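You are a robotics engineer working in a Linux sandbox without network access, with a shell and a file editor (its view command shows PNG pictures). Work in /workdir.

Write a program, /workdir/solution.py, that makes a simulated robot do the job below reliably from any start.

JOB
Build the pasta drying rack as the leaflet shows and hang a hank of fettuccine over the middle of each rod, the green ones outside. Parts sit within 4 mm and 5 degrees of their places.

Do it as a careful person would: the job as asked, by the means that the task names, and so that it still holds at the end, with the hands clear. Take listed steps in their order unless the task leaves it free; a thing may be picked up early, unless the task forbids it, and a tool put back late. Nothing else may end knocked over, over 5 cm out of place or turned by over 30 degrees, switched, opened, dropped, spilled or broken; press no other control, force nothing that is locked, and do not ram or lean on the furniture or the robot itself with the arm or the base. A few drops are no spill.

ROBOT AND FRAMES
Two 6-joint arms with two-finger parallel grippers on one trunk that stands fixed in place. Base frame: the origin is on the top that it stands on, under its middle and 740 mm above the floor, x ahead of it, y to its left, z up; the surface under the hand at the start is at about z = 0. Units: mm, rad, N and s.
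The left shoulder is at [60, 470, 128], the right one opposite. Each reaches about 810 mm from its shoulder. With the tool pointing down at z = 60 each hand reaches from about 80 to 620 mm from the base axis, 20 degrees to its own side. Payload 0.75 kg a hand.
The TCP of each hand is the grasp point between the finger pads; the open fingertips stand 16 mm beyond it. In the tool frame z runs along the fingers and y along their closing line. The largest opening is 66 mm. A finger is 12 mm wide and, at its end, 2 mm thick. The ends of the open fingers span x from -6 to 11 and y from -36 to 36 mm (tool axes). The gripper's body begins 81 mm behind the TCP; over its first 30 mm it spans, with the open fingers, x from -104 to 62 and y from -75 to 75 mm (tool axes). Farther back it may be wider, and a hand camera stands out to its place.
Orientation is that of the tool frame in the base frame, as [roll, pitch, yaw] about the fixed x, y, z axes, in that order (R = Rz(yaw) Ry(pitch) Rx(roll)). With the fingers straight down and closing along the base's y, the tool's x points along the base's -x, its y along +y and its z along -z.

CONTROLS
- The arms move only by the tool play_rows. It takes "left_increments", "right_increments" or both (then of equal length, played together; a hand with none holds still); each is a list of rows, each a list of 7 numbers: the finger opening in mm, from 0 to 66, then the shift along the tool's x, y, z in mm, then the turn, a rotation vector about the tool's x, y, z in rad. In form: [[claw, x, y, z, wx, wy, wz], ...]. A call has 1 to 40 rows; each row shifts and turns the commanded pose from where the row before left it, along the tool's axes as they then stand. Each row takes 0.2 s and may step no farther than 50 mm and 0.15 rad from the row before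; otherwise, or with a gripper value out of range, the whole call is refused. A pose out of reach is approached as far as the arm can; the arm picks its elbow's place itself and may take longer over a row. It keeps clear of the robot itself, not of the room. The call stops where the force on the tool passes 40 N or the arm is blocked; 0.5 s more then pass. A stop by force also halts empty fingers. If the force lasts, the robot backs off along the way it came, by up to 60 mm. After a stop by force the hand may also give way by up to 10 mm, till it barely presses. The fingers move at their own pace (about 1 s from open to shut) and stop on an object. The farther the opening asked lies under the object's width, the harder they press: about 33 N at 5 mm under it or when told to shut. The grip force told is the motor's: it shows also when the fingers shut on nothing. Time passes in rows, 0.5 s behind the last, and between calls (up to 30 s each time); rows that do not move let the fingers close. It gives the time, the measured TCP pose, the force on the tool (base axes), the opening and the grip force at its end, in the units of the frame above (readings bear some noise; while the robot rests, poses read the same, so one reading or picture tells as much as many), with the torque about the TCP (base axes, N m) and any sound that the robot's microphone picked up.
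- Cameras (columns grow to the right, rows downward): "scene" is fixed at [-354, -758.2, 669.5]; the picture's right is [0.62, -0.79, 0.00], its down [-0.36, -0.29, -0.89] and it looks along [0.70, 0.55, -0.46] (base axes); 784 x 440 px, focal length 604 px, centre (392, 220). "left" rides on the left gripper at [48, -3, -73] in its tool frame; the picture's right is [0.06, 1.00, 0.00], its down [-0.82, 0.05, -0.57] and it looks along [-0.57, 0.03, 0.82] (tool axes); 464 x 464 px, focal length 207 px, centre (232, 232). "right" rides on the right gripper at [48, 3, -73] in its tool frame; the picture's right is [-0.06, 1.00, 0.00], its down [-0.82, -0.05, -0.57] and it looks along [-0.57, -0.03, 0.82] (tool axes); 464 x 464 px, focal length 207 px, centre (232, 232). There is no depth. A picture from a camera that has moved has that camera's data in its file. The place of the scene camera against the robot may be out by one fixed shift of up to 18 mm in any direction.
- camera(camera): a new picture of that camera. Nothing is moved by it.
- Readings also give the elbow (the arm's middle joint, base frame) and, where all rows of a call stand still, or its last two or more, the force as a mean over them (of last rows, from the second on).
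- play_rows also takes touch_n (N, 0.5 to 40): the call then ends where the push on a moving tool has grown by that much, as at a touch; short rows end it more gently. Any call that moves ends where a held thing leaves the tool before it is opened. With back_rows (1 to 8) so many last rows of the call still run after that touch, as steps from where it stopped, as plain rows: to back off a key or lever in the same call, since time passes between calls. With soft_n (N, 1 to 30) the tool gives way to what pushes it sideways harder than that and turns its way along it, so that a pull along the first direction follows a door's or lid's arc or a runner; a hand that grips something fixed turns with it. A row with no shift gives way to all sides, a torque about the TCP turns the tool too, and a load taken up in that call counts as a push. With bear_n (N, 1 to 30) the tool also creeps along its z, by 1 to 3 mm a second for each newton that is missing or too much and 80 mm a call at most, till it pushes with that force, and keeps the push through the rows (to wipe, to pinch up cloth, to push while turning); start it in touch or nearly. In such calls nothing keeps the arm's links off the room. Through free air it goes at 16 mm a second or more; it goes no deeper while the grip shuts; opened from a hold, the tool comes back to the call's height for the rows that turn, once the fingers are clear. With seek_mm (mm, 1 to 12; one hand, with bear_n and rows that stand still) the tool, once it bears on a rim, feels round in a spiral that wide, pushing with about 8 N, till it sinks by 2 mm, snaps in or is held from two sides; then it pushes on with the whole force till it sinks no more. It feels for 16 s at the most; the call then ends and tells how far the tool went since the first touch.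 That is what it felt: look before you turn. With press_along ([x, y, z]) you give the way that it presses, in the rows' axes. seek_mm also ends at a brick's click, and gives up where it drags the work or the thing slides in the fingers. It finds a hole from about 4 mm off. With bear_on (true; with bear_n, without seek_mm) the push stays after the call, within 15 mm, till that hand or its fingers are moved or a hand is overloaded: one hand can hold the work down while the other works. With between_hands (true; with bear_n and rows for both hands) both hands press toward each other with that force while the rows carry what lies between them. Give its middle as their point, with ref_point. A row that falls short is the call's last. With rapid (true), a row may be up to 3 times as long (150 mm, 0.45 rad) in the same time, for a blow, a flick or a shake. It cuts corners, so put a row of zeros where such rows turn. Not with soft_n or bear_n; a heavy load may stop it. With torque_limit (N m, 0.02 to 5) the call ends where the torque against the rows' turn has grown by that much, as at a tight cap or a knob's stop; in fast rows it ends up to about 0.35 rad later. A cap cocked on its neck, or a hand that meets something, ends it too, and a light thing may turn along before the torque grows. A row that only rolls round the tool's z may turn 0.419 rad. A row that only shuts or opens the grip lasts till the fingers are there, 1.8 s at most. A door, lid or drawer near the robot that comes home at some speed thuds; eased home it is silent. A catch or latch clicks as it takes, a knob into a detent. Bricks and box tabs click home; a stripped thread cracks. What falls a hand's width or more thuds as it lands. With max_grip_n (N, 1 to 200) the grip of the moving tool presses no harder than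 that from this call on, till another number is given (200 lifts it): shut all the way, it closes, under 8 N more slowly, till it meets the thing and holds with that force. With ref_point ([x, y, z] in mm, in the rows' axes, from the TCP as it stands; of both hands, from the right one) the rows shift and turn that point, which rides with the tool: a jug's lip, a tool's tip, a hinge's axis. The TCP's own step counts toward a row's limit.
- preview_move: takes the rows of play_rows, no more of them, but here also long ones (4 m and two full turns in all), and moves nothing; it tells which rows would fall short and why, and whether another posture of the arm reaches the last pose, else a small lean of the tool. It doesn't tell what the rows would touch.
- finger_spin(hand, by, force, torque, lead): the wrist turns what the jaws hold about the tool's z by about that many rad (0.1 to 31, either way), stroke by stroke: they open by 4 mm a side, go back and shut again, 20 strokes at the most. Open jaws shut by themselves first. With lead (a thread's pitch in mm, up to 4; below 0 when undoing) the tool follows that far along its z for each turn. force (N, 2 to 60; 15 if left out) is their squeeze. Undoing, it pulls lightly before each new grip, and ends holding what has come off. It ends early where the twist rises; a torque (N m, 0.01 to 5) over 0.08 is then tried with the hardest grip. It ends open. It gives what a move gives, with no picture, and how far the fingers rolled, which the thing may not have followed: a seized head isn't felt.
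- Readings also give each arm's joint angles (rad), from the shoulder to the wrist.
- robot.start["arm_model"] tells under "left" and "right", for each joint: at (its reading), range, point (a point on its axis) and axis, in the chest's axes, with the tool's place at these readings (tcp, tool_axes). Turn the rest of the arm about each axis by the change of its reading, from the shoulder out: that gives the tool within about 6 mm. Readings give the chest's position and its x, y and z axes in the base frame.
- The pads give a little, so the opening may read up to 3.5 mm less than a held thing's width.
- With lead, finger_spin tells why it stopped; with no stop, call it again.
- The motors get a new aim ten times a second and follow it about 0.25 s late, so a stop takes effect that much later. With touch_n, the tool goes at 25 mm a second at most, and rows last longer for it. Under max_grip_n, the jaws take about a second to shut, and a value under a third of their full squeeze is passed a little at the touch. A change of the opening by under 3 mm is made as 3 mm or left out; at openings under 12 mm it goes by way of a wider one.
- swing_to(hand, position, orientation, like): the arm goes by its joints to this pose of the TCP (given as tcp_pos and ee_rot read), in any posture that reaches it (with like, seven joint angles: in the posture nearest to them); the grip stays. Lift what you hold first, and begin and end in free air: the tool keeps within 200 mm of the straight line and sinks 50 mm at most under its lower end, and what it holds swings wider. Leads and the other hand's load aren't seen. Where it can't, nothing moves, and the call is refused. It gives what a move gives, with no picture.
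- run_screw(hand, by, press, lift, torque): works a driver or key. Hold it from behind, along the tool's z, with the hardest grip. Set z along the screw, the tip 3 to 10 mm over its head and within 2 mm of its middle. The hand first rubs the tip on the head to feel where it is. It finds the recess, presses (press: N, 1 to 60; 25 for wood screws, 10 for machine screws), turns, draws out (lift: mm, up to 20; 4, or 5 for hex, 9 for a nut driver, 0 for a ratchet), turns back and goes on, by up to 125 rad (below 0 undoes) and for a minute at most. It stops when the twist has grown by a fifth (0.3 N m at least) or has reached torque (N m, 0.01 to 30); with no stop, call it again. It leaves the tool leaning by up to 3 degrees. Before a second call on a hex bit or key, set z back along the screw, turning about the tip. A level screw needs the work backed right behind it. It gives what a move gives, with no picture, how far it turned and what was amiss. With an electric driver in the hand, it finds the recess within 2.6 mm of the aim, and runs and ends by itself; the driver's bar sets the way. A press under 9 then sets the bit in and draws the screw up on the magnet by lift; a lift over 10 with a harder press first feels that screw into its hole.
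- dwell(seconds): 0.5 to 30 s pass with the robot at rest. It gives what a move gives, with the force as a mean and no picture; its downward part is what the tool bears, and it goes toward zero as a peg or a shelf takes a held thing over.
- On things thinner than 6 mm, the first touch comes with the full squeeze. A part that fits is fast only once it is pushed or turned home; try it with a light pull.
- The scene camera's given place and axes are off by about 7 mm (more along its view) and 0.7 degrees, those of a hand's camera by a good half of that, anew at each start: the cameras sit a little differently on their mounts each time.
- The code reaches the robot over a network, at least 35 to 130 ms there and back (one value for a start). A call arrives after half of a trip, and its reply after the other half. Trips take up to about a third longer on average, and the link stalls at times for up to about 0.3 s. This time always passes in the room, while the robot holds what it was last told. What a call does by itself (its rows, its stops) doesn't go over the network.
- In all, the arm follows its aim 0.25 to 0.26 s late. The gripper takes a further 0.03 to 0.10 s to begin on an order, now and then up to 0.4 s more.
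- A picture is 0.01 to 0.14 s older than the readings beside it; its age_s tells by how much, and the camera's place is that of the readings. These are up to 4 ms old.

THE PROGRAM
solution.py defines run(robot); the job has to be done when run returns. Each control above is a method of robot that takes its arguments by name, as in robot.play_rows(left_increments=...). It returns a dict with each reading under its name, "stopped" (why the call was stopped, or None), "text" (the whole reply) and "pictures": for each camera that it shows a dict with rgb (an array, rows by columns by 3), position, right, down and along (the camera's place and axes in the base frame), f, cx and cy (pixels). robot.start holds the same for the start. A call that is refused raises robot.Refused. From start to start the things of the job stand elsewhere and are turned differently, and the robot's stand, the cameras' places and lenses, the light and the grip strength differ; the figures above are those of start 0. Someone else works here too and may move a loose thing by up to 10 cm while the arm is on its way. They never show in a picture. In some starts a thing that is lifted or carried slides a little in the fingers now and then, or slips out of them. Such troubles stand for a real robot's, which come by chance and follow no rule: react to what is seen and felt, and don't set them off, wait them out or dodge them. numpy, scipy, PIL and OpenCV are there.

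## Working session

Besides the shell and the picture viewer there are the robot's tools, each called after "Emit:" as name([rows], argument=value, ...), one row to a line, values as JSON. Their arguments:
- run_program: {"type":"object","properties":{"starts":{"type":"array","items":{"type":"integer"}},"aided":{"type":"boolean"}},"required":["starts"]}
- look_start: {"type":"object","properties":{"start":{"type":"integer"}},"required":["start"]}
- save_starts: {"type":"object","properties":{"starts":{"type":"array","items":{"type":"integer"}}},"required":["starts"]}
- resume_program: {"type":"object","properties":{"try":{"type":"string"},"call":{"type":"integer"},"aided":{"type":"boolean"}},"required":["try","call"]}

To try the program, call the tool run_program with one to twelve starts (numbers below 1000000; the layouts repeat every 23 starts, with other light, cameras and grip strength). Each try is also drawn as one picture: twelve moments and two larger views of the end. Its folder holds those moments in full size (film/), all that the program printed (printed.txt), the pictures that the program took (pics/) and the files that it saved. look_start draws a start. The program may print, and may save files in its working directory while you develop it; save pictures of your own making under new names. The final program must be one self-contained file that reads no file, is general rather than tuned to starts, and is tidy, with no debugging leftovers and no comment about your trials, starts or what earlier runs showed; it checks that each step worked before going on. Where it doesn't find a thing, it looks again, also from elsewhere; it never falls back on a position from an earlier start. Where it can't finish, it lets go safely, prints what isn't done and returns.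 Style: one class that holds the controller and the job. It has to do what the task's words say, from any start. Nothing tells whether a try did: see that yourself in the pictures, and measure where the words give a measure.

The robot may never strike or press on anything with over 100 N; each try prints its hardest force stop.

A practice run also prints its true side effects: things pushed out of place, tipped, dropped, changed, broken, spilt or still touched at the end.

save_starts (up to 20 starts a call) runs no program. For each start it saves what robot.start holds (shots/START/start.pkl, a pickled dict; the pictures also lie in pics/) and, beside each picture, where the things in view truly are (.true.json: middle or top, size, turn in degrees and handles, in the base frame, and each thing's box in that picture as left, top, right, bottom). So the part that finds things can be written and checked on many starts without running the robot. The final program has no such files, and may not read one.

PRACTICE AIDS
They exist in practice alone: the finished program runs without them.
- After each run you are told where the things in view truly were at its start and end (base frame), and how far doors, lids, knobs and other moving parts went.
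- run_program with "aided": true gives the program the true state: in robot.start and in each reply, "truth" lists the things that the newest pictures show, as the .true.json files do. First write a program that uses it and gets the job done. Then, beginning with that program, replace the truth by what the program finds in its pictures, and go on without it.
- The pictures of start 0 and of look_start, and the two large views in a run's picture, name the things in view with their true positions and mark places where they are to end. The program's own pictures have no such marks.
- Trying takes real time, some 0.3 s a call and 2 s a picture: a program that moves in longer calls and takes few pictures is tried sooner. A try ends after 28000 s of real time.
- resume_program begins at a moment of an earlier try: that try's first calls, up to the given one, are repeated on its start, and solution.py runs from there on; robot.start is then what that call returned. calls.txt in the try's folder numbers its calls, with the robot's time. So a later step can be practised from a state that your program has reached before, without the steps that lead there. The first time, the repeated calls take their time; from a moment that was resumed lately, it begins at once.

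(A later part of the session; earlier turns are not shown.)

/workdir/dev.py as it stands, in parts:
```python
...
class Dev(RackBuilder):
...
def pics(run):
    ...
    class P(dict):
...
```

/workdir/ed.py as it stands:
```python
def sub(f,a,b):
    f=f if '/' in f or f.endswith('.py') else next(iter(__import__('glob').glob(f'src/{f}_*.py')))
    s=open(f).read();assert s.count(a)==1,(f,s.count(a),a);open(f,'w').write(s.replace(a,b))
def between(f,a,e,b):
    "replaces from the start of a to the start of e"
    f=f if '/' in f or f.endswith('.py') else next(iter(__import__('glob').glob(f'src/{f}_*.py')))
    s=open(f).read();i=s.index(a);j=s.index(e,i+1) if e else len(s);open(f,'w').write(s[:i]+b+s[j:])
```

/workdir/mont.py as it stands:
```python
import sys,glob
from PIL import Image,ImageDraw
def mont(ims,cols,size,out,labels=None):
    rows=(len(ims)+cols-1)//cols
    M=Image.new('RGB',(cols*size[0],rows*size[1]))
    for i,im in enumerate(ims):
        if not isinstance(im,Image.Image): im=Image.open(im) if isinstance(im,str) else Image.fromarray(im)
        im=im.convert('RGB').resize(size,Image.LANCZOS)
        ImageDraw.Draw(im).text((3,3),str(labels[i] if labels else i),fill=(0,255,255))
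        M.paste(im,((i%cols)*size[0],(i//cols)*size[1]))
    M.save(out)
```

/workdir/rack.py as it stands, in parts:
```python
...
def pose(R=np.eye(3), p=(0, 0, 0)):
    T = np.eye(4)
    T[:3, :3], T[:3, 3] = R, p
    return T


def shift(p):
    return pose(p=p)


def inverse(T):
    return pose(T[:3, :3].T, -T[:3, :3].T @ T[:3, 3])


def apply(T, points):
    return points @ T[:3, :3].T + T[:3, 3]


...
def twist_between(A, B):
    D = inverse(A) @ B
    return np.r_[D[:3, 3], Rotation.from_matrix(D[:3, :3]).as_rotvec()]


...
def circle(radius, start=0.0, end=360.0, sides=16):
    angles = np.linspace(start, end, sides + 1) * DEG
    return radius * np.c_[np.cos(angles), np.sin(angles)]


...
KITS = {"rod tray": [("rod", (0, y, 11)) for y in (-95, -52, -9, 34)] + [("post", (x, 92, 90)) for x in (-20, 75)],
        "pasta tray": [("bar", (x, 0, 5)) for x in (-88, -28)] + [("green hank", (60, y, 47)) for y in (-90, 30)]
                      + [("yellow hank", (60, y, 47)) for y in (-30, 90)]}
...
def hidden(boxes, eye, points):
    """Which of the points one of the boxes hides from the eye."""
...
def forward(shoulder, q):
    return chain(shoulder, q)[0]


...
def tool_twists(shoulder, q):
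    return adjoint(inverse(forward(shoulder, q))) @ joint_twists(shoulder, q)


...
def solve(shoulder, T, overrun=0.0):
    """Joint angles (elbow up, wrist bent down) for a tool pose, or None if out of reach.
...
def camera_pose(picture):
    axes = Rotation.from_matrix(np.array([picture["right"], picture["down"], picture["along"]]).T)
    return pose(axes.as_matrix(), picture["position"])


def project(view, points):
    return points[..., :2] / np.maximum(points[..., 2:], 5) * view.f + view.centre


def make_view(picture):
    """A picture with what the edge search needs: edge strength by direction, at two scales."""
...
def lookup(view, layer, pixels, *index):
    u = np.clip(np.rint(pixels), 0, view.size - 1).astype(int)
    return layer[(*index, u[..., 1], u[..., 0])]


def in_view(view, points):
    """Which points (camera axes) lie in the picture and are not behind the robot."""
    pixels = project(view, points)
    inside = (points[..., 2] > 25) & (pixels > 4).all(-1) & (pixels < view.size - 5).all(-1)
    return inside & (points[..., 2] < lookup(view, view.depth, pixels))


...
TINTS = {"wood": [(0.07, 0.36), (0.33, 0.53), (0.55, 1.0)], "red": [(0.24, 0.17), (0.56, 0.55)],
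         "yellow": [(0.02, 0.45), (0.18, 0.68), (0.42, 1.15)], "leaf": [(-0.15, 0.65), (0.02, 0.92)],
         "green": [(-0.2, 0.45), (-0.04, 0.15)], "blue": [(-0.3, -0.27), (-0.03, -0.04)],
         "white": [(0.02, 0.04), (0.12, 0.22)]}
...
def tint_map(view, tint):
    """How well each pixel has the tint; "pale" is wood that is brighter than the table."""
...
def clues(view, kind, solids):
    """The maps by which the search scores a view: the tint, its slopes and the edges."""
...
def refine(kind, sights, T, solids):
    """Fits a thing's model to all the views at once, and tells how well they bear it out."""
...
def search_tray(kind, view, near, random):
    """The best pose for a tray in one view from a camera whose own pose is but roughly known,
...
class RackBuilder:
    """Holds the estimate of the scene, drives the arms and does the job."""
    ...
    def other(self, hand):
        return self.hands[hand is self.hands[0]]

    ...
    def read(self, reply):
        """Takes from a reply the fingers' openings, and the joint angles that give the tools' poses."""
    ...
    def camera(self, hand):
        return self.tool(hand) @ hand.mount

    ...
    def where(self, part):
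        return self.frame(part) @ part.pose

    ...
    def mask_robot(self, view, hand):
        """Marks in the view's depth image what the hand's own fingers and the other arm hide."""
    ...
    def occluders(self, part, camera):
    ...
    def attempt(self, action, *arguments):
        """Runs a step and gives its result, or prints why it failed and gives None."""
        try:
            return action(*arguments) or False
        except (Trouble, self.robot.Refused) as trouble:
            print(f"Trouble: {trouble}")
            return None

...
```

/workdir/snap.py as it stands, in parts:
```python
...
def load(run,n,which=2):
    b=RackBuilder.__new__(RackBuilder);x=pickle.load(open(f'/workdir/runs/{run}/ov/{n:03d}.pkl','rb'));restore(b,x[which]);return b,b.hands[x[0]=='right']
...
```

View /workdir/v/a.jpg

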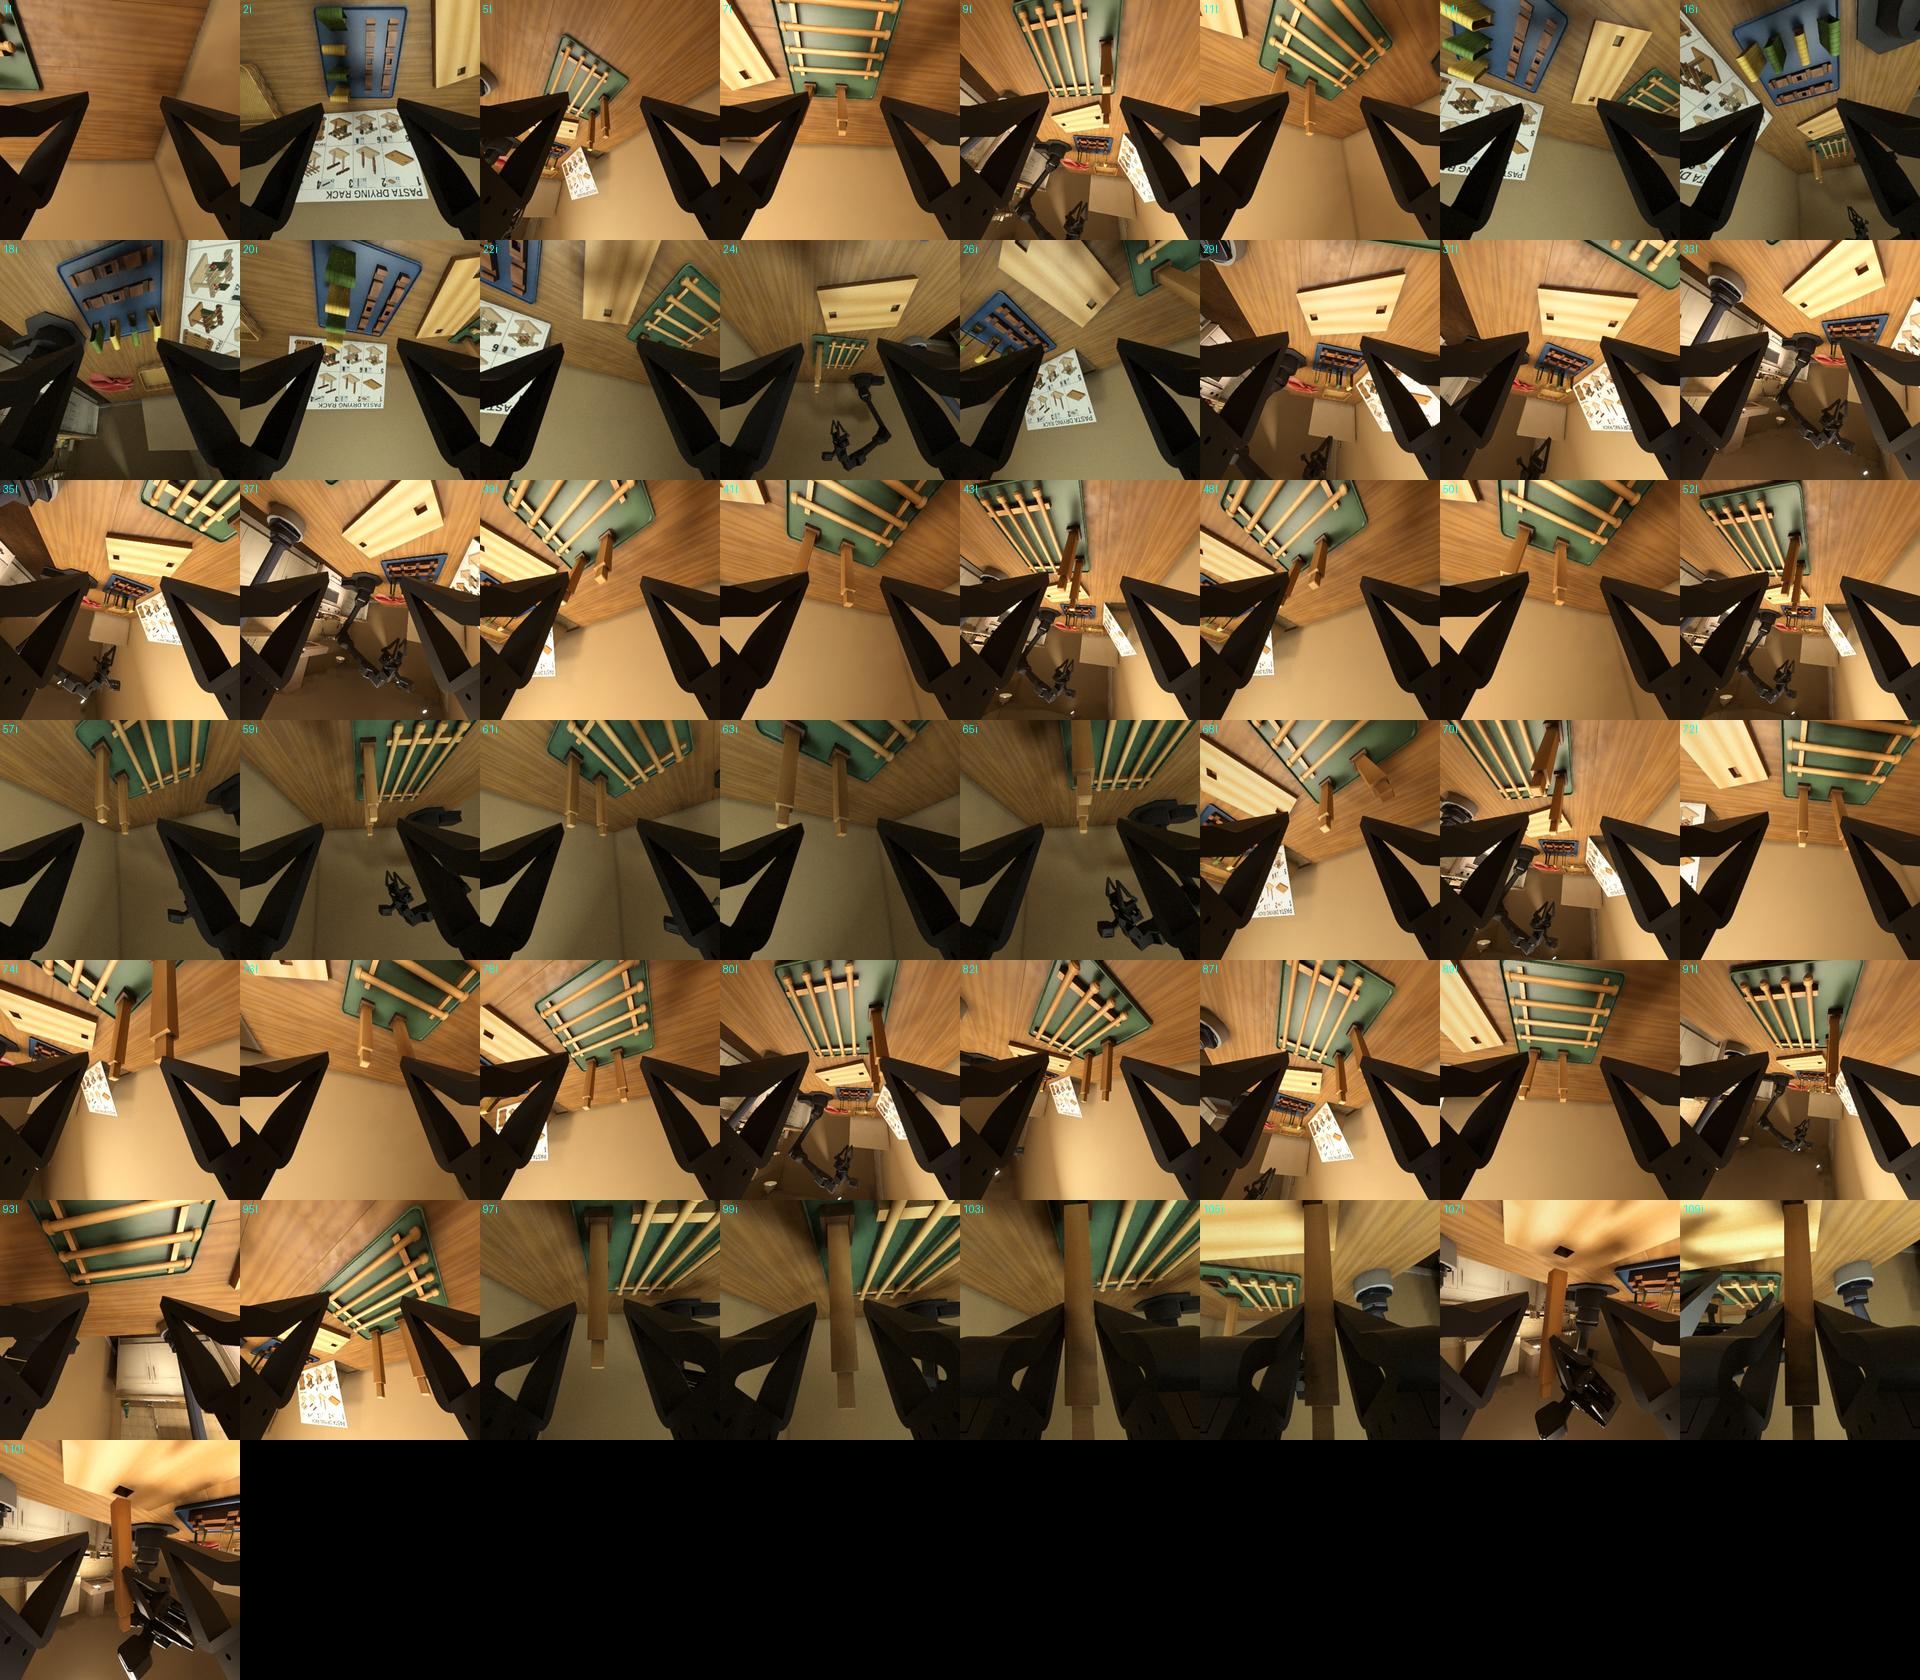

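```bash
cd /workdir && cat snap.py; cat > col3.py <<'E'
from snap import *
import glob,os
rows=[]
for d in sorted(glob.glob('runs/02[4-79]_*')):
    run=d[5:]
    try: P,log,_=pics(run)
    except Exception as e: print(run,e);continue
    ns=sorted(int(os.path.basename(f)[:3]) for f in glob.glob(d+'/ov/*.pkl'))
    ns=[n for n in ns if n<=34]+[n for n in ns if n>34][::6]
    for n in ns:
        b,h=load(run,n);pic=P[n]
        im=cv2.GaussianBlur(pic['rgb'].astype(np.float32),(0,0),1.0)
        v=Record(image=im,f=pic['f'],size=np.array([464,464]),centre=np.array([pic['cx'],pic['cy']])-.5,eye=Record(pose=b.camera(h)))
        b.mask_robot(v,h);back=inverse(v.eye.pose);level=np.log(im+8)
        col=lambda pts:(lambda L:np.c_[-np.diff(L,axis=1),L[:,1]])(lookup(v,level.transpose(2,0,1),project(v,pts),slice(None)).T)
        g=np.stack(np.meshgrid(np.arange(100,560,8.),np.arange(-560,560,8.),[0]),-1).reshape(-1,3);g=apply(back,g);g=g[in_view(v,g)]
        R=dict(run=run,n=n,hand=h.name,table=col(g).astype(np.float16),all=np.median(np.c_[-np.diff(level,axis=2)[v.depth>0],level[...,1][v.depth>0]],0),parts=[])
        for p in b.parts:
            if p.lost or p.quality is None or p.quality<.7 or p.holder: continue
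            pts=apply(back@b.where(p),OUTLINES[p.kind].inner);pts=pts[in_view(v,pts)]
            for boxes,T in b.occluders(p,v.eye.pose):
                if len(pts): pts=pts[~hidden(boxes,inverse(T)[:3,3],apply(inverse(T),pts))]
            if len(pts): R['parts'].append((p.kind,col(pts)))
        rows.append(R)
pickle.dump(rows,open('col3.pkl','wb'));print(len(rows))
E
time python3 col3.py
```

```text
from dev import *
def load(run,n,which=2):
    b=RackBuilder.__new__(RackBuilder);x=pickle.load(open(f'/workdir/runs/{run}/ov/{n:03d}.pkl','rb'));restore(b,x[which]);return b,b.hands[x[0]=='right']
if __name__=='__main__':
  for n in sys.argv[2:]:
    for w in (1,2):
        b,h=load(sys.argv[1],int(n),w)
        print(n,w,*[p.kind[:2]+ypr(b.where(p))+'L'*p.lost for p in b.parts][:7],(h.errors[0]/DEG).round(1))
1227
real	0m55.146s
user	0m45.679s
sys	0m7.706s
```

```bash
cd /workdir && cat > col4.py <<'E'
import pickle,numpy as np,collections,cv2
from rack import TINTS
rows=pickle.load(open('col3.pkl','rb'))
def wood(t):
    t=t.astype(float);k=(t[:,0]>0.05)&(t[:,1]>0.25)
    return np.median(t[k],0) if k.sum()>150 else None
G=collections.defaultdict(list)
for r in rows:
    r['w']=wood(r['table'])
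    if r['w'] is not None: G[r['run'],r['hand']].append(r['w'])
M={k:np.median(v,0) for k,v in G.items()};S=np.array([np.std(v,0) for v in G.values()]);A=np.array(list(M.values()))
print('between',A.mean(0).round(3),A.std(0).round(3),A.min(0).round(2),A.max(0).round(2),'within',S.mean(0).round(3))
nom=A.mean(0)
col={'post':(0,128,255),'rod':(200,200,200),'base':(255,255,255),'bar':(0,0,255),'yellow hank':(0,255,255),'green hank':(0,255,0),'rod tray':(128,160,0),'pasta tray':(255,100,0),'leaflet':(255,0,255)}
ims=[]
for mode in range(3):
    im=np.zeros((760,620,3),np.uint8);px=lambda p:(int((p[0]+.55)*420),int(760-(p[1]+.5)*400));D=collections.defaultdict(list)
    for r in rows:
        if r['w'] is None: continue
        off=[0*nom,M[r['run'],r['hand']]-nom,r['w']-nom][mode]
        for kind,c in r['parts']:
            p=np.median(c,0)-off;D[kind].append(p);cv2.circle(im,px(p),1,col[kind],-1)
    for l in TINTS.values(): cv2.polylines(im,[np.array([px(p) for p in l])],False,(255,128,128),2)
    ims.append(im)
    print(mode,*['%s %.3f'%(k[:6],np.sqrt(np.linalg.eigvalsh(np.cov(np.array(v)[:,:2].T))[0])) for k,v in D.items()])
cv2.imwrite('v/a.png',np.hstack(ims))
E
python3 col4.py
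```

```text
between [0.344 0.588 4.709] [0.039 0.042 0.11 ] [0.25 0.5  4.46] [0.43 0.68 4.96] within [0.031 0.051 0.166]
0 rod tr 0.072 rod 0.030 post 0.036 pasta  0.029 bar 0.035 green  0.137 yellow 0.075 leafle 0.024 base 0.037
1 rod tr 0.063 rod 0.024 post 0.028 pasta  0.028 bar 0.029 green  0.132 yellow 0.069 leafle 0.017 base 0.034
2 rod tr 0.062 rod 0.030 post 0.035 pasta  0.036 bar 0.035 green  0.132 yellow 0.072 leafle 0.030 base 0.041
```

View /workdir/v/a.png

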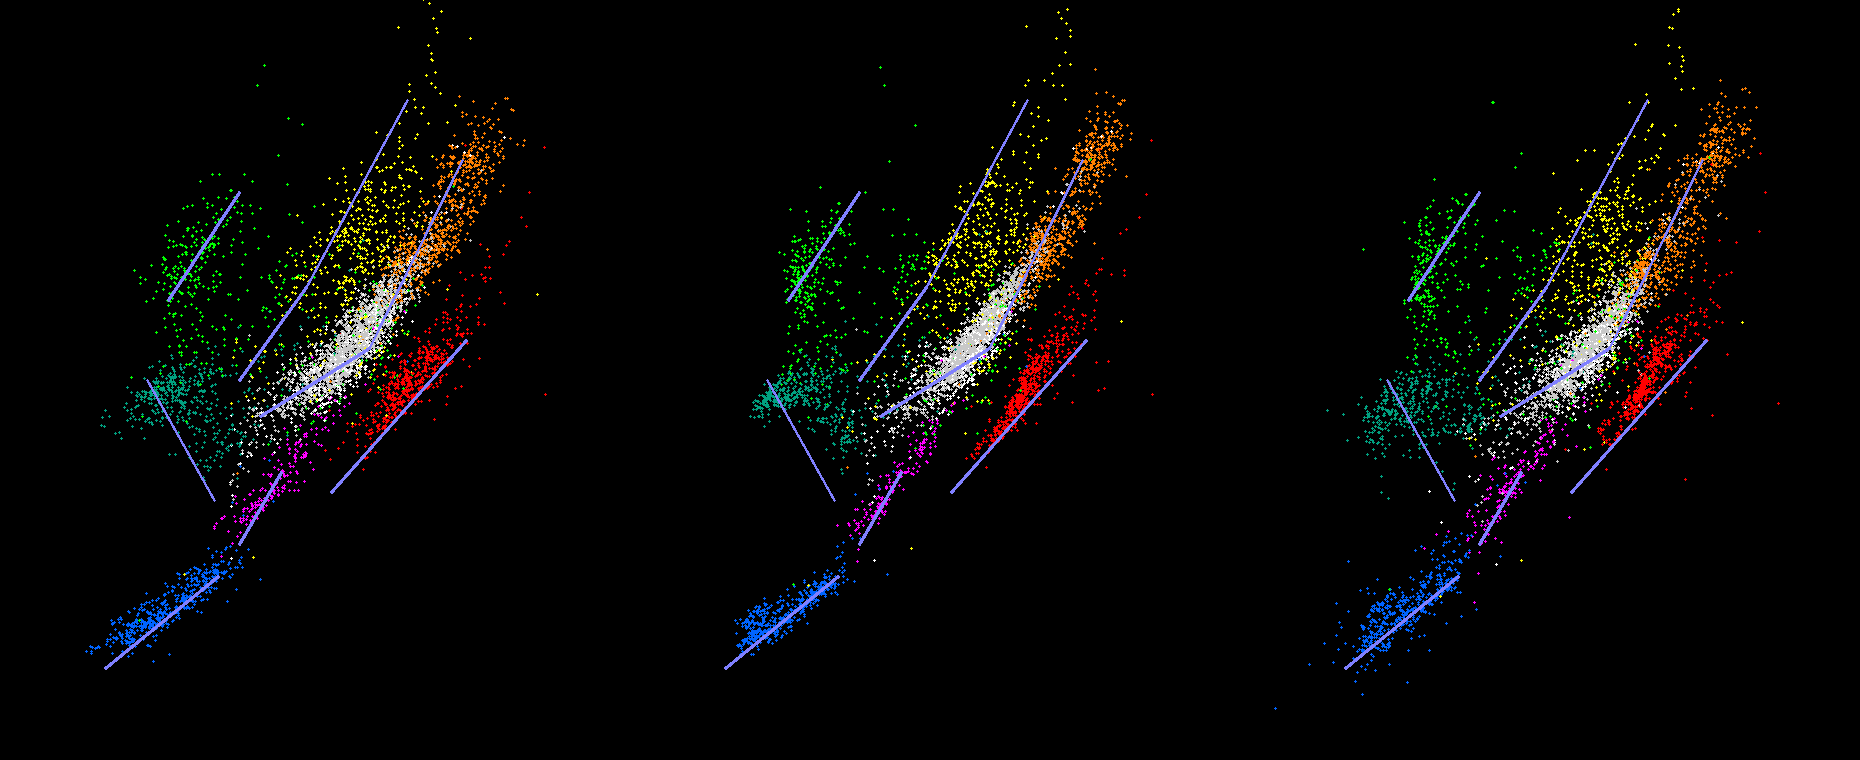

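```bash
cd /workdir && cat > t.py <<'E'
from dev import *
import glob,json
from PIL import Image
from mont import mont
def rawpics(run):
    L=[l.split() for l in open(f'runs/{run}/calls.txt')];cams=[int(l[0]) for l in L if l[-1]=='camera']
    fs=[f for f in sorted(glob.glob(f'runs/{run}/pics/*.png')) if '/000_' not in f]
    return dict(zip(cams,fs))
def rawview(f):
    p=dict(json.load(open(f[:-3]+'json')),rgb=np.array(Image.open(f).convert('RGB')));v=make_view(p);v.eye=Record(pose=camera_pose(p));v.depth[v.image.max(2)<35]=0;return v,p
if __name__=='__main__':
  F=rawpics('028_start112');ims=[]
  for n in (7,11,39,31):
    v,p=rawview(F[n]);ims+=[p['rgb']]+[(255*tint_map(v,t)).astype(np.uint8) for t in('wood','pale','red')]
    if n<30:
        f=search_tray('rod tray',v,np.array([325,145,0]),np.random.default_rng(0));print(n,f.merit,f.kit)
        for name,at in KITS['rod tray']:
            r=refine(name,[clues(v,name,[])],f.pose@shift(at),[]);print('  ',name,'%.2f %.2f'%(r.merit,r.quality))
  mont(ims,4,(400,400),'v/a.jpg')
E
python3 t.py; grep -h "recognise .* 0 " runs/02[5-79]*/log.txt | python3 -c "
import sys,collections,numpy as np
D=collections.defaultdict(list)
for l in sys.stdin:
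    w=l.split();i=w.index('0',2);m,q=map(float,w[i+2].split('/'));D[' '.join(w[2:i]),w[i+1]].append((m,q,m-q))
for k,v in sorted(D.items()): print(k,len(v),*np.percentile(v,[0,5,50,100],axis=0).round(2).T)
"
```

```text
7 1.1511487579030173 1.1207483374314935
   rod 1.11 0.75
   rod 1.13 0.73
   rod 1.22 0.82
   rod 1.13 0.73
   post 1.19 0.84
   post 0.94 0.70
11 1.2035007873619874 1.1621128287463072
   rod 1.13 0.82
   rod 1.28 0.88
   rod 1.24 0.84
   rod 1.23 0.83
   post 1.11 0.80
   post 0.97 0.68
('bar', 'False') 1 [0.12 0.12 0.12 0.12] [0.09 0.09 0.09 0.09] [0.03 0.03 0.03 0.03]
('bar', 'True') 49 [1.21 1.23 1.28 1.34] [0.81 0.83 0.88 0.94] [0.4 0.4 0.4 0.4]
('green hank', 'True') 50 [0.99 1.01 1.18 1.28] [0.77 0.79 0.87 0.91] [0.18 0.22 0.32 0.4 ]
('pasta tray', 'True') 25 [1.23 1.23 1.28 1.32] [0.83 0.83 0.88 0.92] [0.4 0.4 0.4 0.4]
('post', 'True') 50 [0.96 0.98 1.1  1.2 ] [0.8  0.82 0.86 0.93] [0.11 0.13 0.23 0.28]
('rod', 'True') 100 [1.07 1.11 1.22 1.31] [0.72 0.78 0.84 0.91] [0.23 0.31 0.4  0.4 ]
('rod tray', 'True') 25 [1.25 1.25 1.29 1.32] [0.85 0.85 0.89 0.92] [0.4 0.4 0.4 0.4]
('yellow hank', 'False') 4 [0.44 0.44 0.48 0.67] [0.39 0.39 0.43 0.61] [0.02 0.03 0.07 0.07]
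('yellow hank', 'True') 46 [1.07 1.09 1.19 1.29] [0.8  0.82 0.86 0.91] [0.23 0.26 0.32 0.4 ]
```

View /workdir/v/a.jpg

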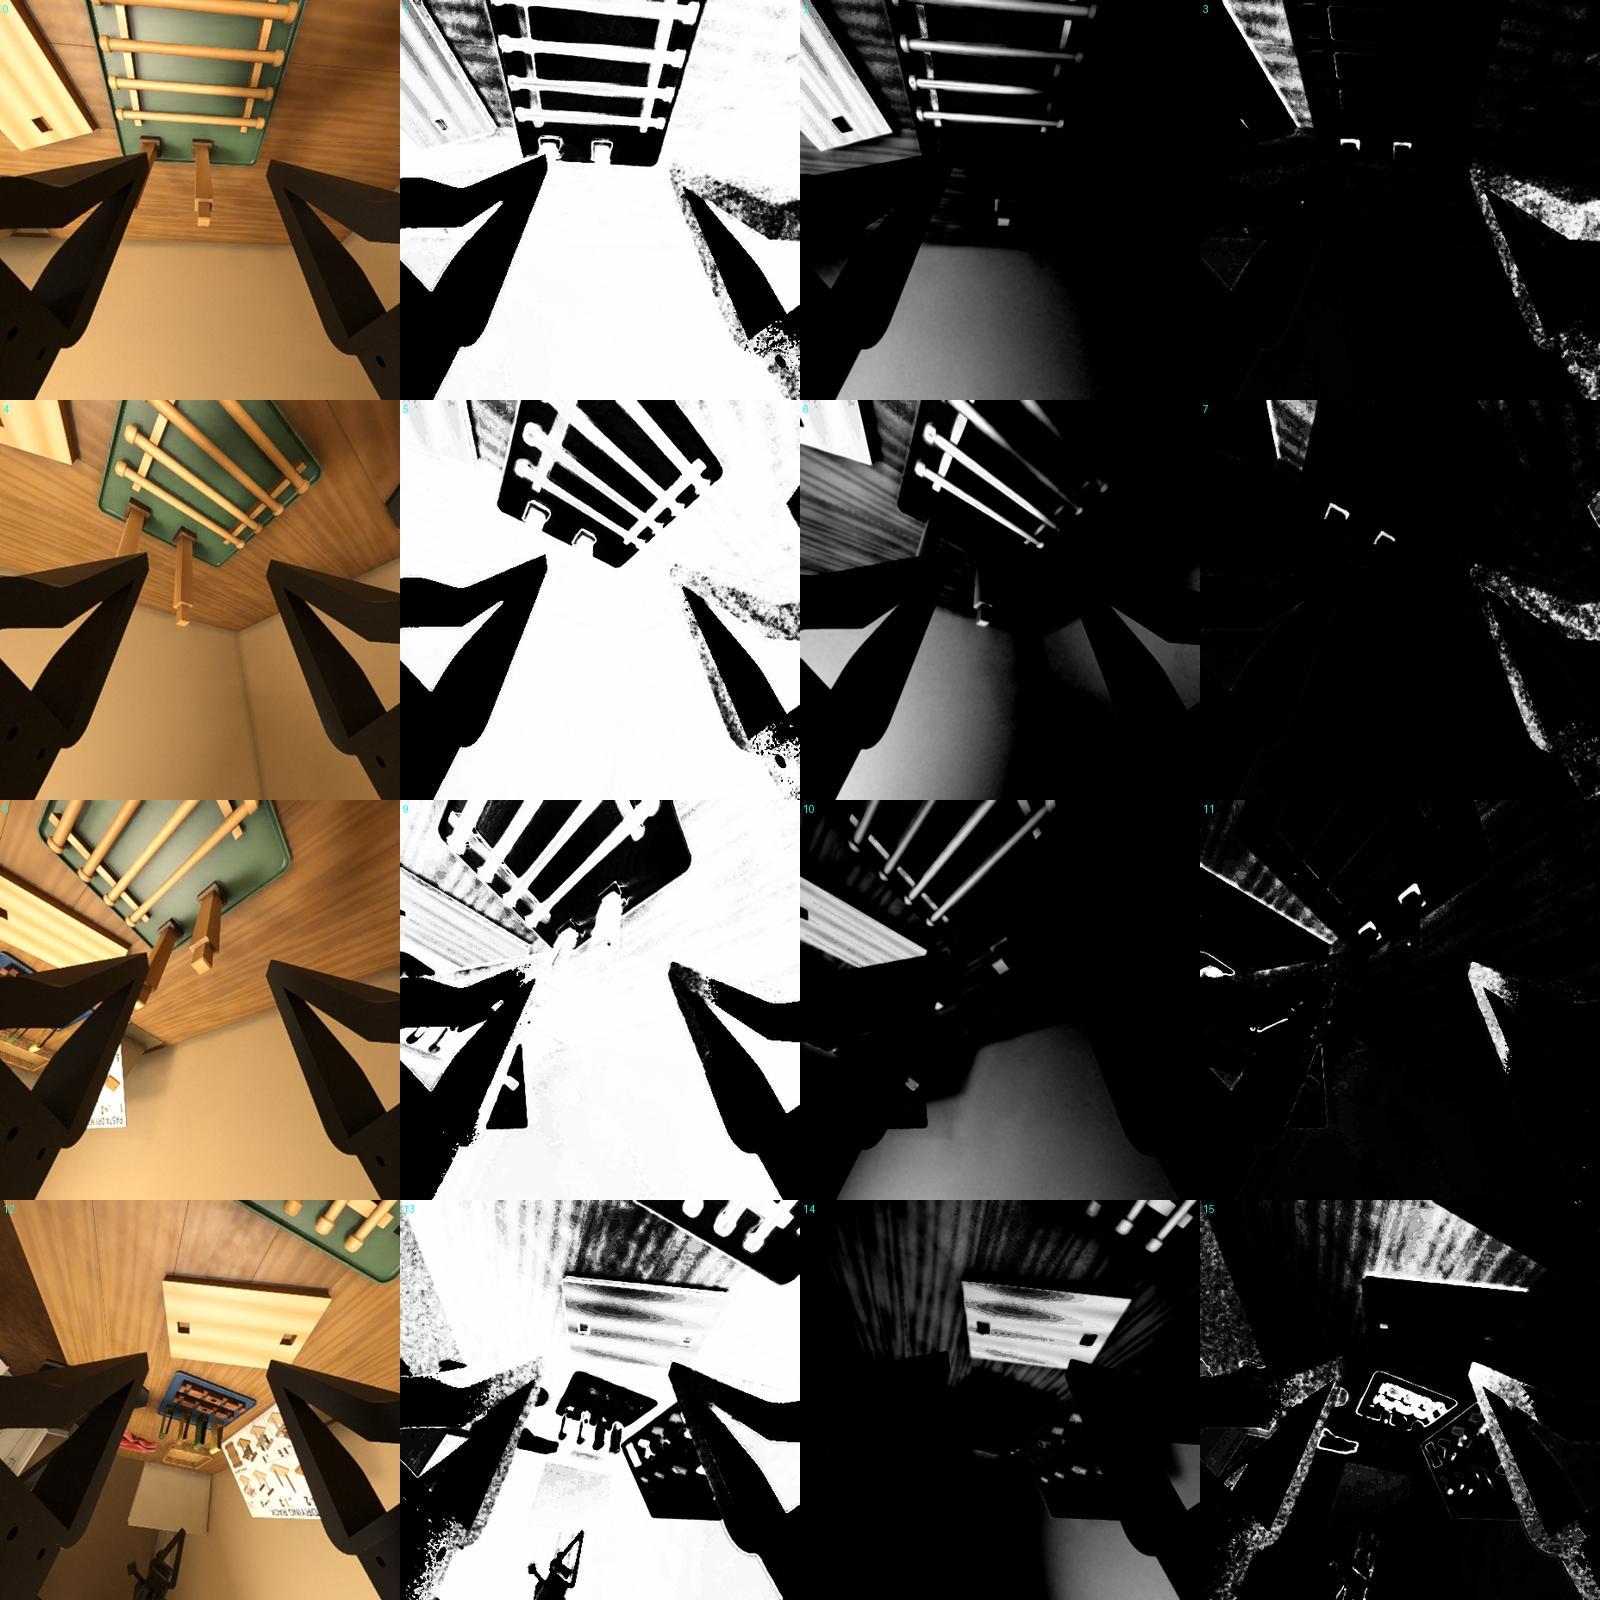

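```bash
cd /workdir && cat > rp.py <<'E'
"replay of a survey (and finds) from the pictures of a run alone"
from t import *
class Play:
    class Refused(Exception): pass
    def __init__(s,run):
        n=int(run.split('start')[1]);s.start=pickle.load(open(f'shots/{n%23}/start.pkl','rb'));s.F=rawpics(run);s.n=0;s.t=0;s.last={}
    def next(s,name):
        s.n=min(n for n,f in s.F.items() if n>s.n and name in f);f=s.F[s.n]
        p=dict(json.load(open(f[:-3]+'json')),rgb=np.array(Image.open(f).convert('RGB')));s.last={'pictures':{name:p}};return p
    def camera(s,camera): return s.last
class Rep(Dev):
    def __init__(s,run):
        s.logf=sys.stdout;RackBuilder.__init__(s,Play(run));s.keep=True
    def note_truth(s): pass
    def park(s,h): h.reading=np.array([-0.25*np.sign(h.shoulder[1]),-0.55,1.75,0,1.5,0])
    def withdraw(s,*a): pass
    def overlook(s,hand,point,reach,views,beside=None): s.park(s.other(hand));views.append(s.look(hand,calibrate=True))
    def look(s,hand,*a,**k):
        p=s.robot.next(hand.name);hand.reading=solve(hand.shoulder,camera_pose(p)@inverse(hand.given_mount),9);hand.width=65.9
        q=hand.reading
        for _ in range(3): q=q+np.linalg.solve(tool_twists(hand.shoulder,q),twist_between(forward(hand.shoulder,q),camera_pose(p)@inverse(hand.given_mount)))
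        hand.reading=q
        v=Dev.look(s,hand,*a,**k) if s.keep else RackBuilder.look(s,hand,*a,**k)
        if s.keep: print('      err',(hand.errors[0]/DEG).round(1),(hand.errors[1]*1000).round(0),(twist_between(hand.given_mount,hand.mount)*[1,1,1,57,57,57]).round(1))
        return v
if __name__=='__main__':
    os.makedirs('rpw',exist_ok=True);b=Rep(sys.argv[1]);b.robot.F={n:os.path.abspath(f) for n,f in b.robot.F.items()};os.chdir('rpw')
    b.attempt(b.survey)
    for _ in range(int(sys.argv[2]) if len(sys.argv)>2 else 0):
        lost=[p for p in b.parts if p.lost]
        if lost: b.attempt(b.find,max(lost,key=lambda p:p.shape.girth))
E
python3 rp.py 028_start112 4 2>&1 | cut -c1-330
```

```text
1   look l 
      err [0. 0. 0. 0. 0. 0.] [0. 0. 0. 8. 8. 0.] [-4.6  7.   0.5  0.  -0.1  0.1]
2   look r 
      err [0. 0. 0. 0. 0. 0.] [0. 0. 0. 8. 8. 0.] [-0.3  0.9  3.6 -0.2 -0.1  0.2]
5   look l 
      err [0. 0. 0. 0. 0. 0.] [0. 0. 0. 8. 8. 0.] [-4.6  7.   0.6  0.  -0.1  0.1]
7   look l ro98/75 ro80/49 ro77/83 ro89/77 ro88/67 po96/55
      err [ 1.   0.3 -1.1  3.2  2.6 -0.9] [ 0.  2. -3.  9.  8.  0.] [-4.6  7.1  0.5  0.1 -0.1  0.1]
9   look l ro95/63 ro76/66 ro73/69 ro88/69 ro66/63 po95/46 po92/31
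      err [ 1.3  0.2 -1.   2.6  2.7 -0.8] [ 0.  2. -2. 10. 11.  0.] [-4.5  7.2  0.5  0.1 -0.1  0.1]
11   look l ro100/63 ro90/53 ro98/69 ro88/75 ro90/67 po90/55 po99/20
      err [ 1.4  0.1 -0.9  2.4  2.5 -0.6] [ 0.  2. -2. 11. 13.  0.] [-4.5  7.2  0.5  0.2 -0.2  0.1]
11   recognise rod 0 True 1.12/0.82 (239,156,23 y-88 t2)
11   recognise rod 0 True 1.20/0.80 (282,156,23 y-88 t5)
11   recognise rod 0 True 1.27/0.87 (325,158,24 y-88 t3)
11   recognise rod 0 True 1.20/0.80 (368,159,23 y-88 t3)
11   recognise post 0 True 1.12/0.90 (426,181,101 y-88 t1)
11   recognise post 0 True 0.99/0.84 (429,85,101 y-90 t0)
11   recognise rod tray 0 True 1.33/0.93 (334,159,10 y-88 t0)
14   look r 
      err [0. 0. 0. 0. 0. 0.] [0. 0. 0. 8. 8. 0.] [-0.2  0.8  3.6 -0.3 -0.1  0.3]
16   look r pa90/67 ba86/95 ba94/111 gr98/30 gr100/27 ye86/51 ye100/31
      err [-0.4 -0.6  0.3 -0.2  1.6  1. ] [ 0. -0.  1.  9.  8.  0.] [-0.2  0.8  3.6 -0.2 -0.1  0.4]
18   look r pa97/71 ba80/173 ba89/126 gr93/24 gr79/40 ye92/24 ye91/22
      err [-0.5 -0.7  0.3 -0.   1.7  0.7] [ 0. -0.  1. 12. 13.  0.] [-0.3  0.9  3.5 -0.2 -0.1  0.3]
20   look r pa98/78 ba91/98 ba87/107 gr98/32 gr100/18 ye100/25 ye94/13
      err [-0.5 -0.7  0.3  0.   1.7  0.4] [ 0. -0.  1. 12. 16.  0.] [-0.3  0.9  3.5 -0.2 -0.1  0.3]
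20   recognise bar 0 True 1.22/0.82 (335,-339,17 y-95 t2)
20   recognise bar 0 True 1.28/0.88 (330,-399,16 y-95 t1)
20   recognise green hank 0 True 1.26/0.89 (232,-479,60 y-95 t0)
20   recognise green hank 0 True 1.11/0.85 (353,-489,59 y-94 t2)
20   recognise yellow hank 0 True 1.17/0.84 (292,-484,61 y-96 t0)
20   recognise yellow hank 0 True 1.01/0.73 (412,-494,58 y-95 t1)
20   recognise pasta tray 0 True 1.27/0.87 (328,-427,10 y-94 t1)
20   recognise leaflet 200 True 1.34/0.94 (590,-470,137 y-89 t31)
22   look r le100/35 pa87/35 ba95/98 ba91/58
      err [-0.7 -0.6  0.3 -0.   1.7  0.5] [ 0. -1.  1. 12. 16.  0.] [-0.3  0.9  3.5 -0.2 -0.1  0.4]
24   look r 
      err [-0.7 -0.6  0.3 -0.   1.7  0.5] [ 0. -1.  1. 12. 16.  0.] [-0.3  0.9  3.5 -0.2 -0.1  0.4]
26   look r pa99/47 ba92/84 ba92/58 gr72/21 ye78/20
      err [-0.9 -0.6  0.2 -0.2  1.7  0.6] [ 0. -1.  1. 12. 17.  0.] [-0.3  0.8  3.5 -0.3 -0.1  0.4]
29   look l ro100/19
      err [ 1.5  0.1 -0.9  2.4  2.4 -0.6] [ 0.  2. -3. 11. 12.  0.] [-4.5  7.2  0.5  0.2 -0.2  0.1]
31   look l ro100/29 ro77/13 ro77/14
      err [ 1.5  0.1 -0.9  2.4  2.4 -0.8] [ 0.  2. -2. 10. 15.  0.] [-4.6  7.2  0.5  0.2 -0.1  0.1]
33   look l 
      err [ 1.5  0.1 -0.9  2.4  2.4 -0.8] [ 0.  2. -2. 10. 15.  0.] [-4.6  7.2  0.5  0.1 -0.1  0.1]
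33 SURVEY ro(325,146,11 y-90 t0) ro(229,146,22 y-90 t0) ro(272,145,22 y-90 t0) ro(315,146,22 y-90 t0) ro(359,145,22 y-90 t1) po(416,166,101 y-90 t0) po(416,70,102 y-91 t1) pa(328,-426,12 y-95 t0) ba(334,-338,16 y-94 t0) ba(329,-398,17 y-94 t1) gr(233,-479,59 y-94 t0) gr(352,-488,59 y-95 t1) ye(292,-483,59 y-95 t0) ye(412,-492,59
```

```bash
cd /workdir && cat runs/028_start112/pics/000_left.json; echo; cat runs/029_start112/pics/000_left.json; echo; python3 - <<'E'
from snap import *
import glob
for d in sorted(glob.glob('runs/02[5-79]_*')):
    run=d[5:];out=[]
    last=max(int(os.path.basename(f)[:3]) for f in glob.glob(d+'/ov/*.pkl'))
    b0,_=load(run,2);b,_=load(run,last)
    for h0,h in zip(b0.hands,b.hands):
        out.append('%s first %s last %s'%(h.given_mount[:3,3].round(0),twist_between(h.given_mount,h0.mount)[:3].round(0),twist_between(h.given_mount,h.mount)[:3].round(0)))
    print(run[4:],*out)
E
```

```text
{"position": [346.5, 466.4, 275.0], "right": [-0.0591, 0.9982, 0.0034], "down": [0.8244, 0.0468, 0.5641], "along": [0.5629, 0.0362, -0.8257], "f": 207.2, "cx": 232.0, "cy": 232.0, "age_s": 0.108}
{"position": [346.5, 466.4, 275.0], "right": [-0.0591, 0.9982, 0.0034], "down": [0.8244, 0.0468, 0.5641], "along": [0.5629, 0.0362, -0.8257], "f": 207.2, "cx": 232.0, "cy": 232.0, "age_s": 0.108}
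start29 [ 47.  -3. -72.] first [-1. -3.  5.] last [-1. -4.  4.] [ 48.   4. -72.] first [-4.  1. -0.] last [-4.  1. -0.]
start30 [ 48.  -3. -72.] first [ 3. -1.  1.] last [ 3. -1.  1.] [ 47.   3. -72.] first [-2. -1.  5.] last [-2. -1.  5.]
start32 [ 47.  -4. -72.] first [ 2. -3.  8.] last [ 2. -3.  8.] [ 47.   4. -72.] first [1. 8. 8.] last [1. 6. 9.]
start33 [ 48.  -2. -72.] first [0. 1. 7.] last [1. 0. 7.] [ 49.   2. -72.] first [ 3. -4. -4.] last [ 3. -4. -4.]
start34 [ 48.  -3. -72.] first [0. 2. 4.] last [0. 2. 3.] [ 47.   2. -72.] first [-5.  0.  5.] last [-5.  0.  4.]
start35 [ 48.  -3. -72.] first [-2. -1.  4.] last [-2. -1.  4.] [ 49.   3. -72.] first [0. 6. 2.] last [1. 5. 2.]
start31 [ 48.  -3. -72.] first [-7.  7.  1.] last [-7.  7.  1.] [ 47.   3. -73.] first [2. 2. 7.] last [2. 2. 7.]
start36 [ 48.  -3. -72.] first [-2.  3. -3.] last [-2.  2. -4.] [ 48.   3. -72.] first [-0.  6.  1.] last [-0.  5.  0.]
start37 [ 48.  -3. -72.] first [-4.  5.  4.] last [-4.  5.  4.] [ 48.   2. -72.] first [ 1.  4. -4.] last [ 1.  4. -4.]
start38 [ 47.  -3. -73.] first [-0.  3.  4.] last [-0.  3.  3.] [ 47.   3. -72.] first [-0.  1. -2.] last [ 0.  1. -2.]
start39 [ 48.  -3. -72.] first [-2. -3. -1.] last [-2. -3. -1.] [ 47.   2. -72.] first [ 2.  1. -4.] last [ 2.  1. -4.]
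start40 [ 48.  -3. -72.] first [-0.  5. -4.] last [-1.  5. -4.] [ 47.   3. -72.] first [-0.  0. -1.] last [ 0.  0. -2.]
start58 [ 48.  -2. -72.] first [-2.  0.  1.] last [-2. -0.  1.] [ 48.   2. -72.] first [ 3.  5. -6.] last [ 3.  4. -6.]
start41 [ 48.  -3. -72.] first [ 4.  4. -3.] last [ 4.  3. -4.] [ 48.   4. -72.] first [-6.  2.  1.] last [-6.  1.  0.]
start42 [ 48.  -2. -72.] first [-0. -1.  1.] last [-0. -2.  0.] [ 49.   3. -72.] first [-1.  4. -1.] last [-1.  4. -1.]
start43 [ 47.  -3. -73.] first [-5.  3.  1.] last [-5.  2.  1.] [ 48.   4. -73.] first [-6.  5.  5.] last [-6.  5.  5.]
start44 [ 47.  -3. -73.] first [ 4. -0. -9.] last [  4.  -1. -10.] [ 48.   4. -73.] first [-3.  3.  6.] last [-2.  3.  5.]
start45 [ 48.  -3. -72.] first [ 3.  1. -0.] last [ 3.  1. -1.] [ 47.   3. -73.] first [4. 2. 2.] last [3. 2. 2.]
start47 [ 47.  -2. -73.] first [-2.  5.  3.] last [-2.  5.  3.] [ 49.   3. -72.] first [3. 2. 4.] last [2. 2. 4.]
start51 [ 48.  -3. -72.] first [ 1.  5. -0.] last [ 1.  4. -1.] [ 47.   3. -72.] first [5. 2. 8.] last [5. 1. 7.]
start61 [ 47.  -3. -72.] first [-5.  4.  7.] last [-5.  4.  7.] [ 48.   4. -72.] first [-0.  5.  0.] last [-0.  5. -0.]
start102 [ 47.  -3. -72.] first [ 1.  5. -7.] last [ 1.  4. -7.] [ 47.   3. -72.] first [-4.  3.  1.] last [-4.  2.  1.]
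start104 [ 47.  -3. -72.] first [-4.  1.  3.] last [-4.  0.  3.] [ 47.   4. -72.] first [-2.  6.  1.] last [-2.  5.  0.]
start105 [ 48.  -3. -72.] first [ 1.  3. -2.] last [ 1.  2. -2.] [ 47.   3. -72.] first [ -2.   3. -10.] last [ -2.   2. -10.]
start112 [ 49.  -3. -71.] first [-4.  9.  1.] last [-4.  9.  0.] [ 47.   3. -72.] first [ 0. -0.  3.] last [ 0. -1.  2.]
```

```bash
cd /workdir && python3 - <<'E'
from ed import *
s=open('rp.py').read()
s=s.replace("    b.attempt(b.survey)","    if len(sys.argv)>3:\n        for h,g in zip(b.hands,pickle.load(open(f'/workdir/runs/{sys.argv[3]}/ov/002.pkl','rb'))[2]['hands']): h.given_mount=g.given_mount\n    b.attempt(b.survey)")
open('rp.py','w').write(s)
E
python3 rp.py 028_start112 4 029_start112 2>&1 | cut -c1-200 | grep -v "recognise.* 0 True" | head -70
```

```text
1   look l 
      err [0. 0. 0. 0. 0. 0.] [0. 0. 0. 8. 8. 0.] [-4.1  9.2  0.7  0.1 -0.1  0.1]
2   look r 
      err [0. 0. 0. 0. 0. 0.] [0. 0. 0. 8. 8. 0.] [ 0.4 -0.3  2.8 -0.1 -0.1  0.2]
5   look l 
      err [0. 0. 0. 0. 0. 0.] [0. 0. 0. 8. 8. 0.] [-4.1  9.3  0.7  0.1 -0.1  0.1]
7   look l 
      err [0. 0. 0. 0. 0. 0.] [0. 0. 0. 8. 8. 0.] [-4.1  9.4  0.7  0.2 -0.1  0.1]
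9   look l ro90/61 ro79/69 ro75/68 ro84/67 ro70/64 po95/46 po93/31
      err [-0.1  0.4 -0.6  1.8  1.4 -0.7] [ 0.  1. -2. 10.  8.  0.] [-4.1  9.3  0.7  0.1 -0.1  0.1]
11   look l ro98/66 ro92/53 ro98/69 ro89/75 ro90/67 po91/55 po91/22
      err [-0.5  0.1 -0.4  1.9  1.3 -0.3] [ 0.  0. -1. 10. 10.  0.] [-4.   9.4  0.6  0.2 -0.2  0.1]
29   look l ro100/19
      err [-0.5  0.1 -0.4  1.9  1.3 -0.3] [ 0.  0. -1. 10. 10.  0.] [-4.1  9.4  0.7  0.2 -0.2  0.1]
57   look r 
      err [0. 0. 0. 0. 0. 0.] [0. 0. 0. 8. 8. 0.] [ 0.5 -0.4  2.7 -0.1 -0.1  0.2]
59   look r 
      err [0. 0. 0. 0. 0. 0.] [0. 0. 0. 8. 8. 0.] [ 0.5 -0.4  2.7 -0.2 -0.1  0.3]
61   look r 
      err [0. 0. 0. 0. 0. 0.] [0. 0. 0. 8. 8. 0.] [ 0.5 -0.4  2.7 -0.2 -0.1  0.3]
63   look r 
      err [0. 0. 0. 0. 0. 0.] [0. 0. 0. 8. 8. 0.] [ 0.6 -0.4  2.7 -0.2 -0.1  0.3]
63 TROUBLE no tray is to be seen on the right
63 Trouble: no tray is to be seen on the right
```

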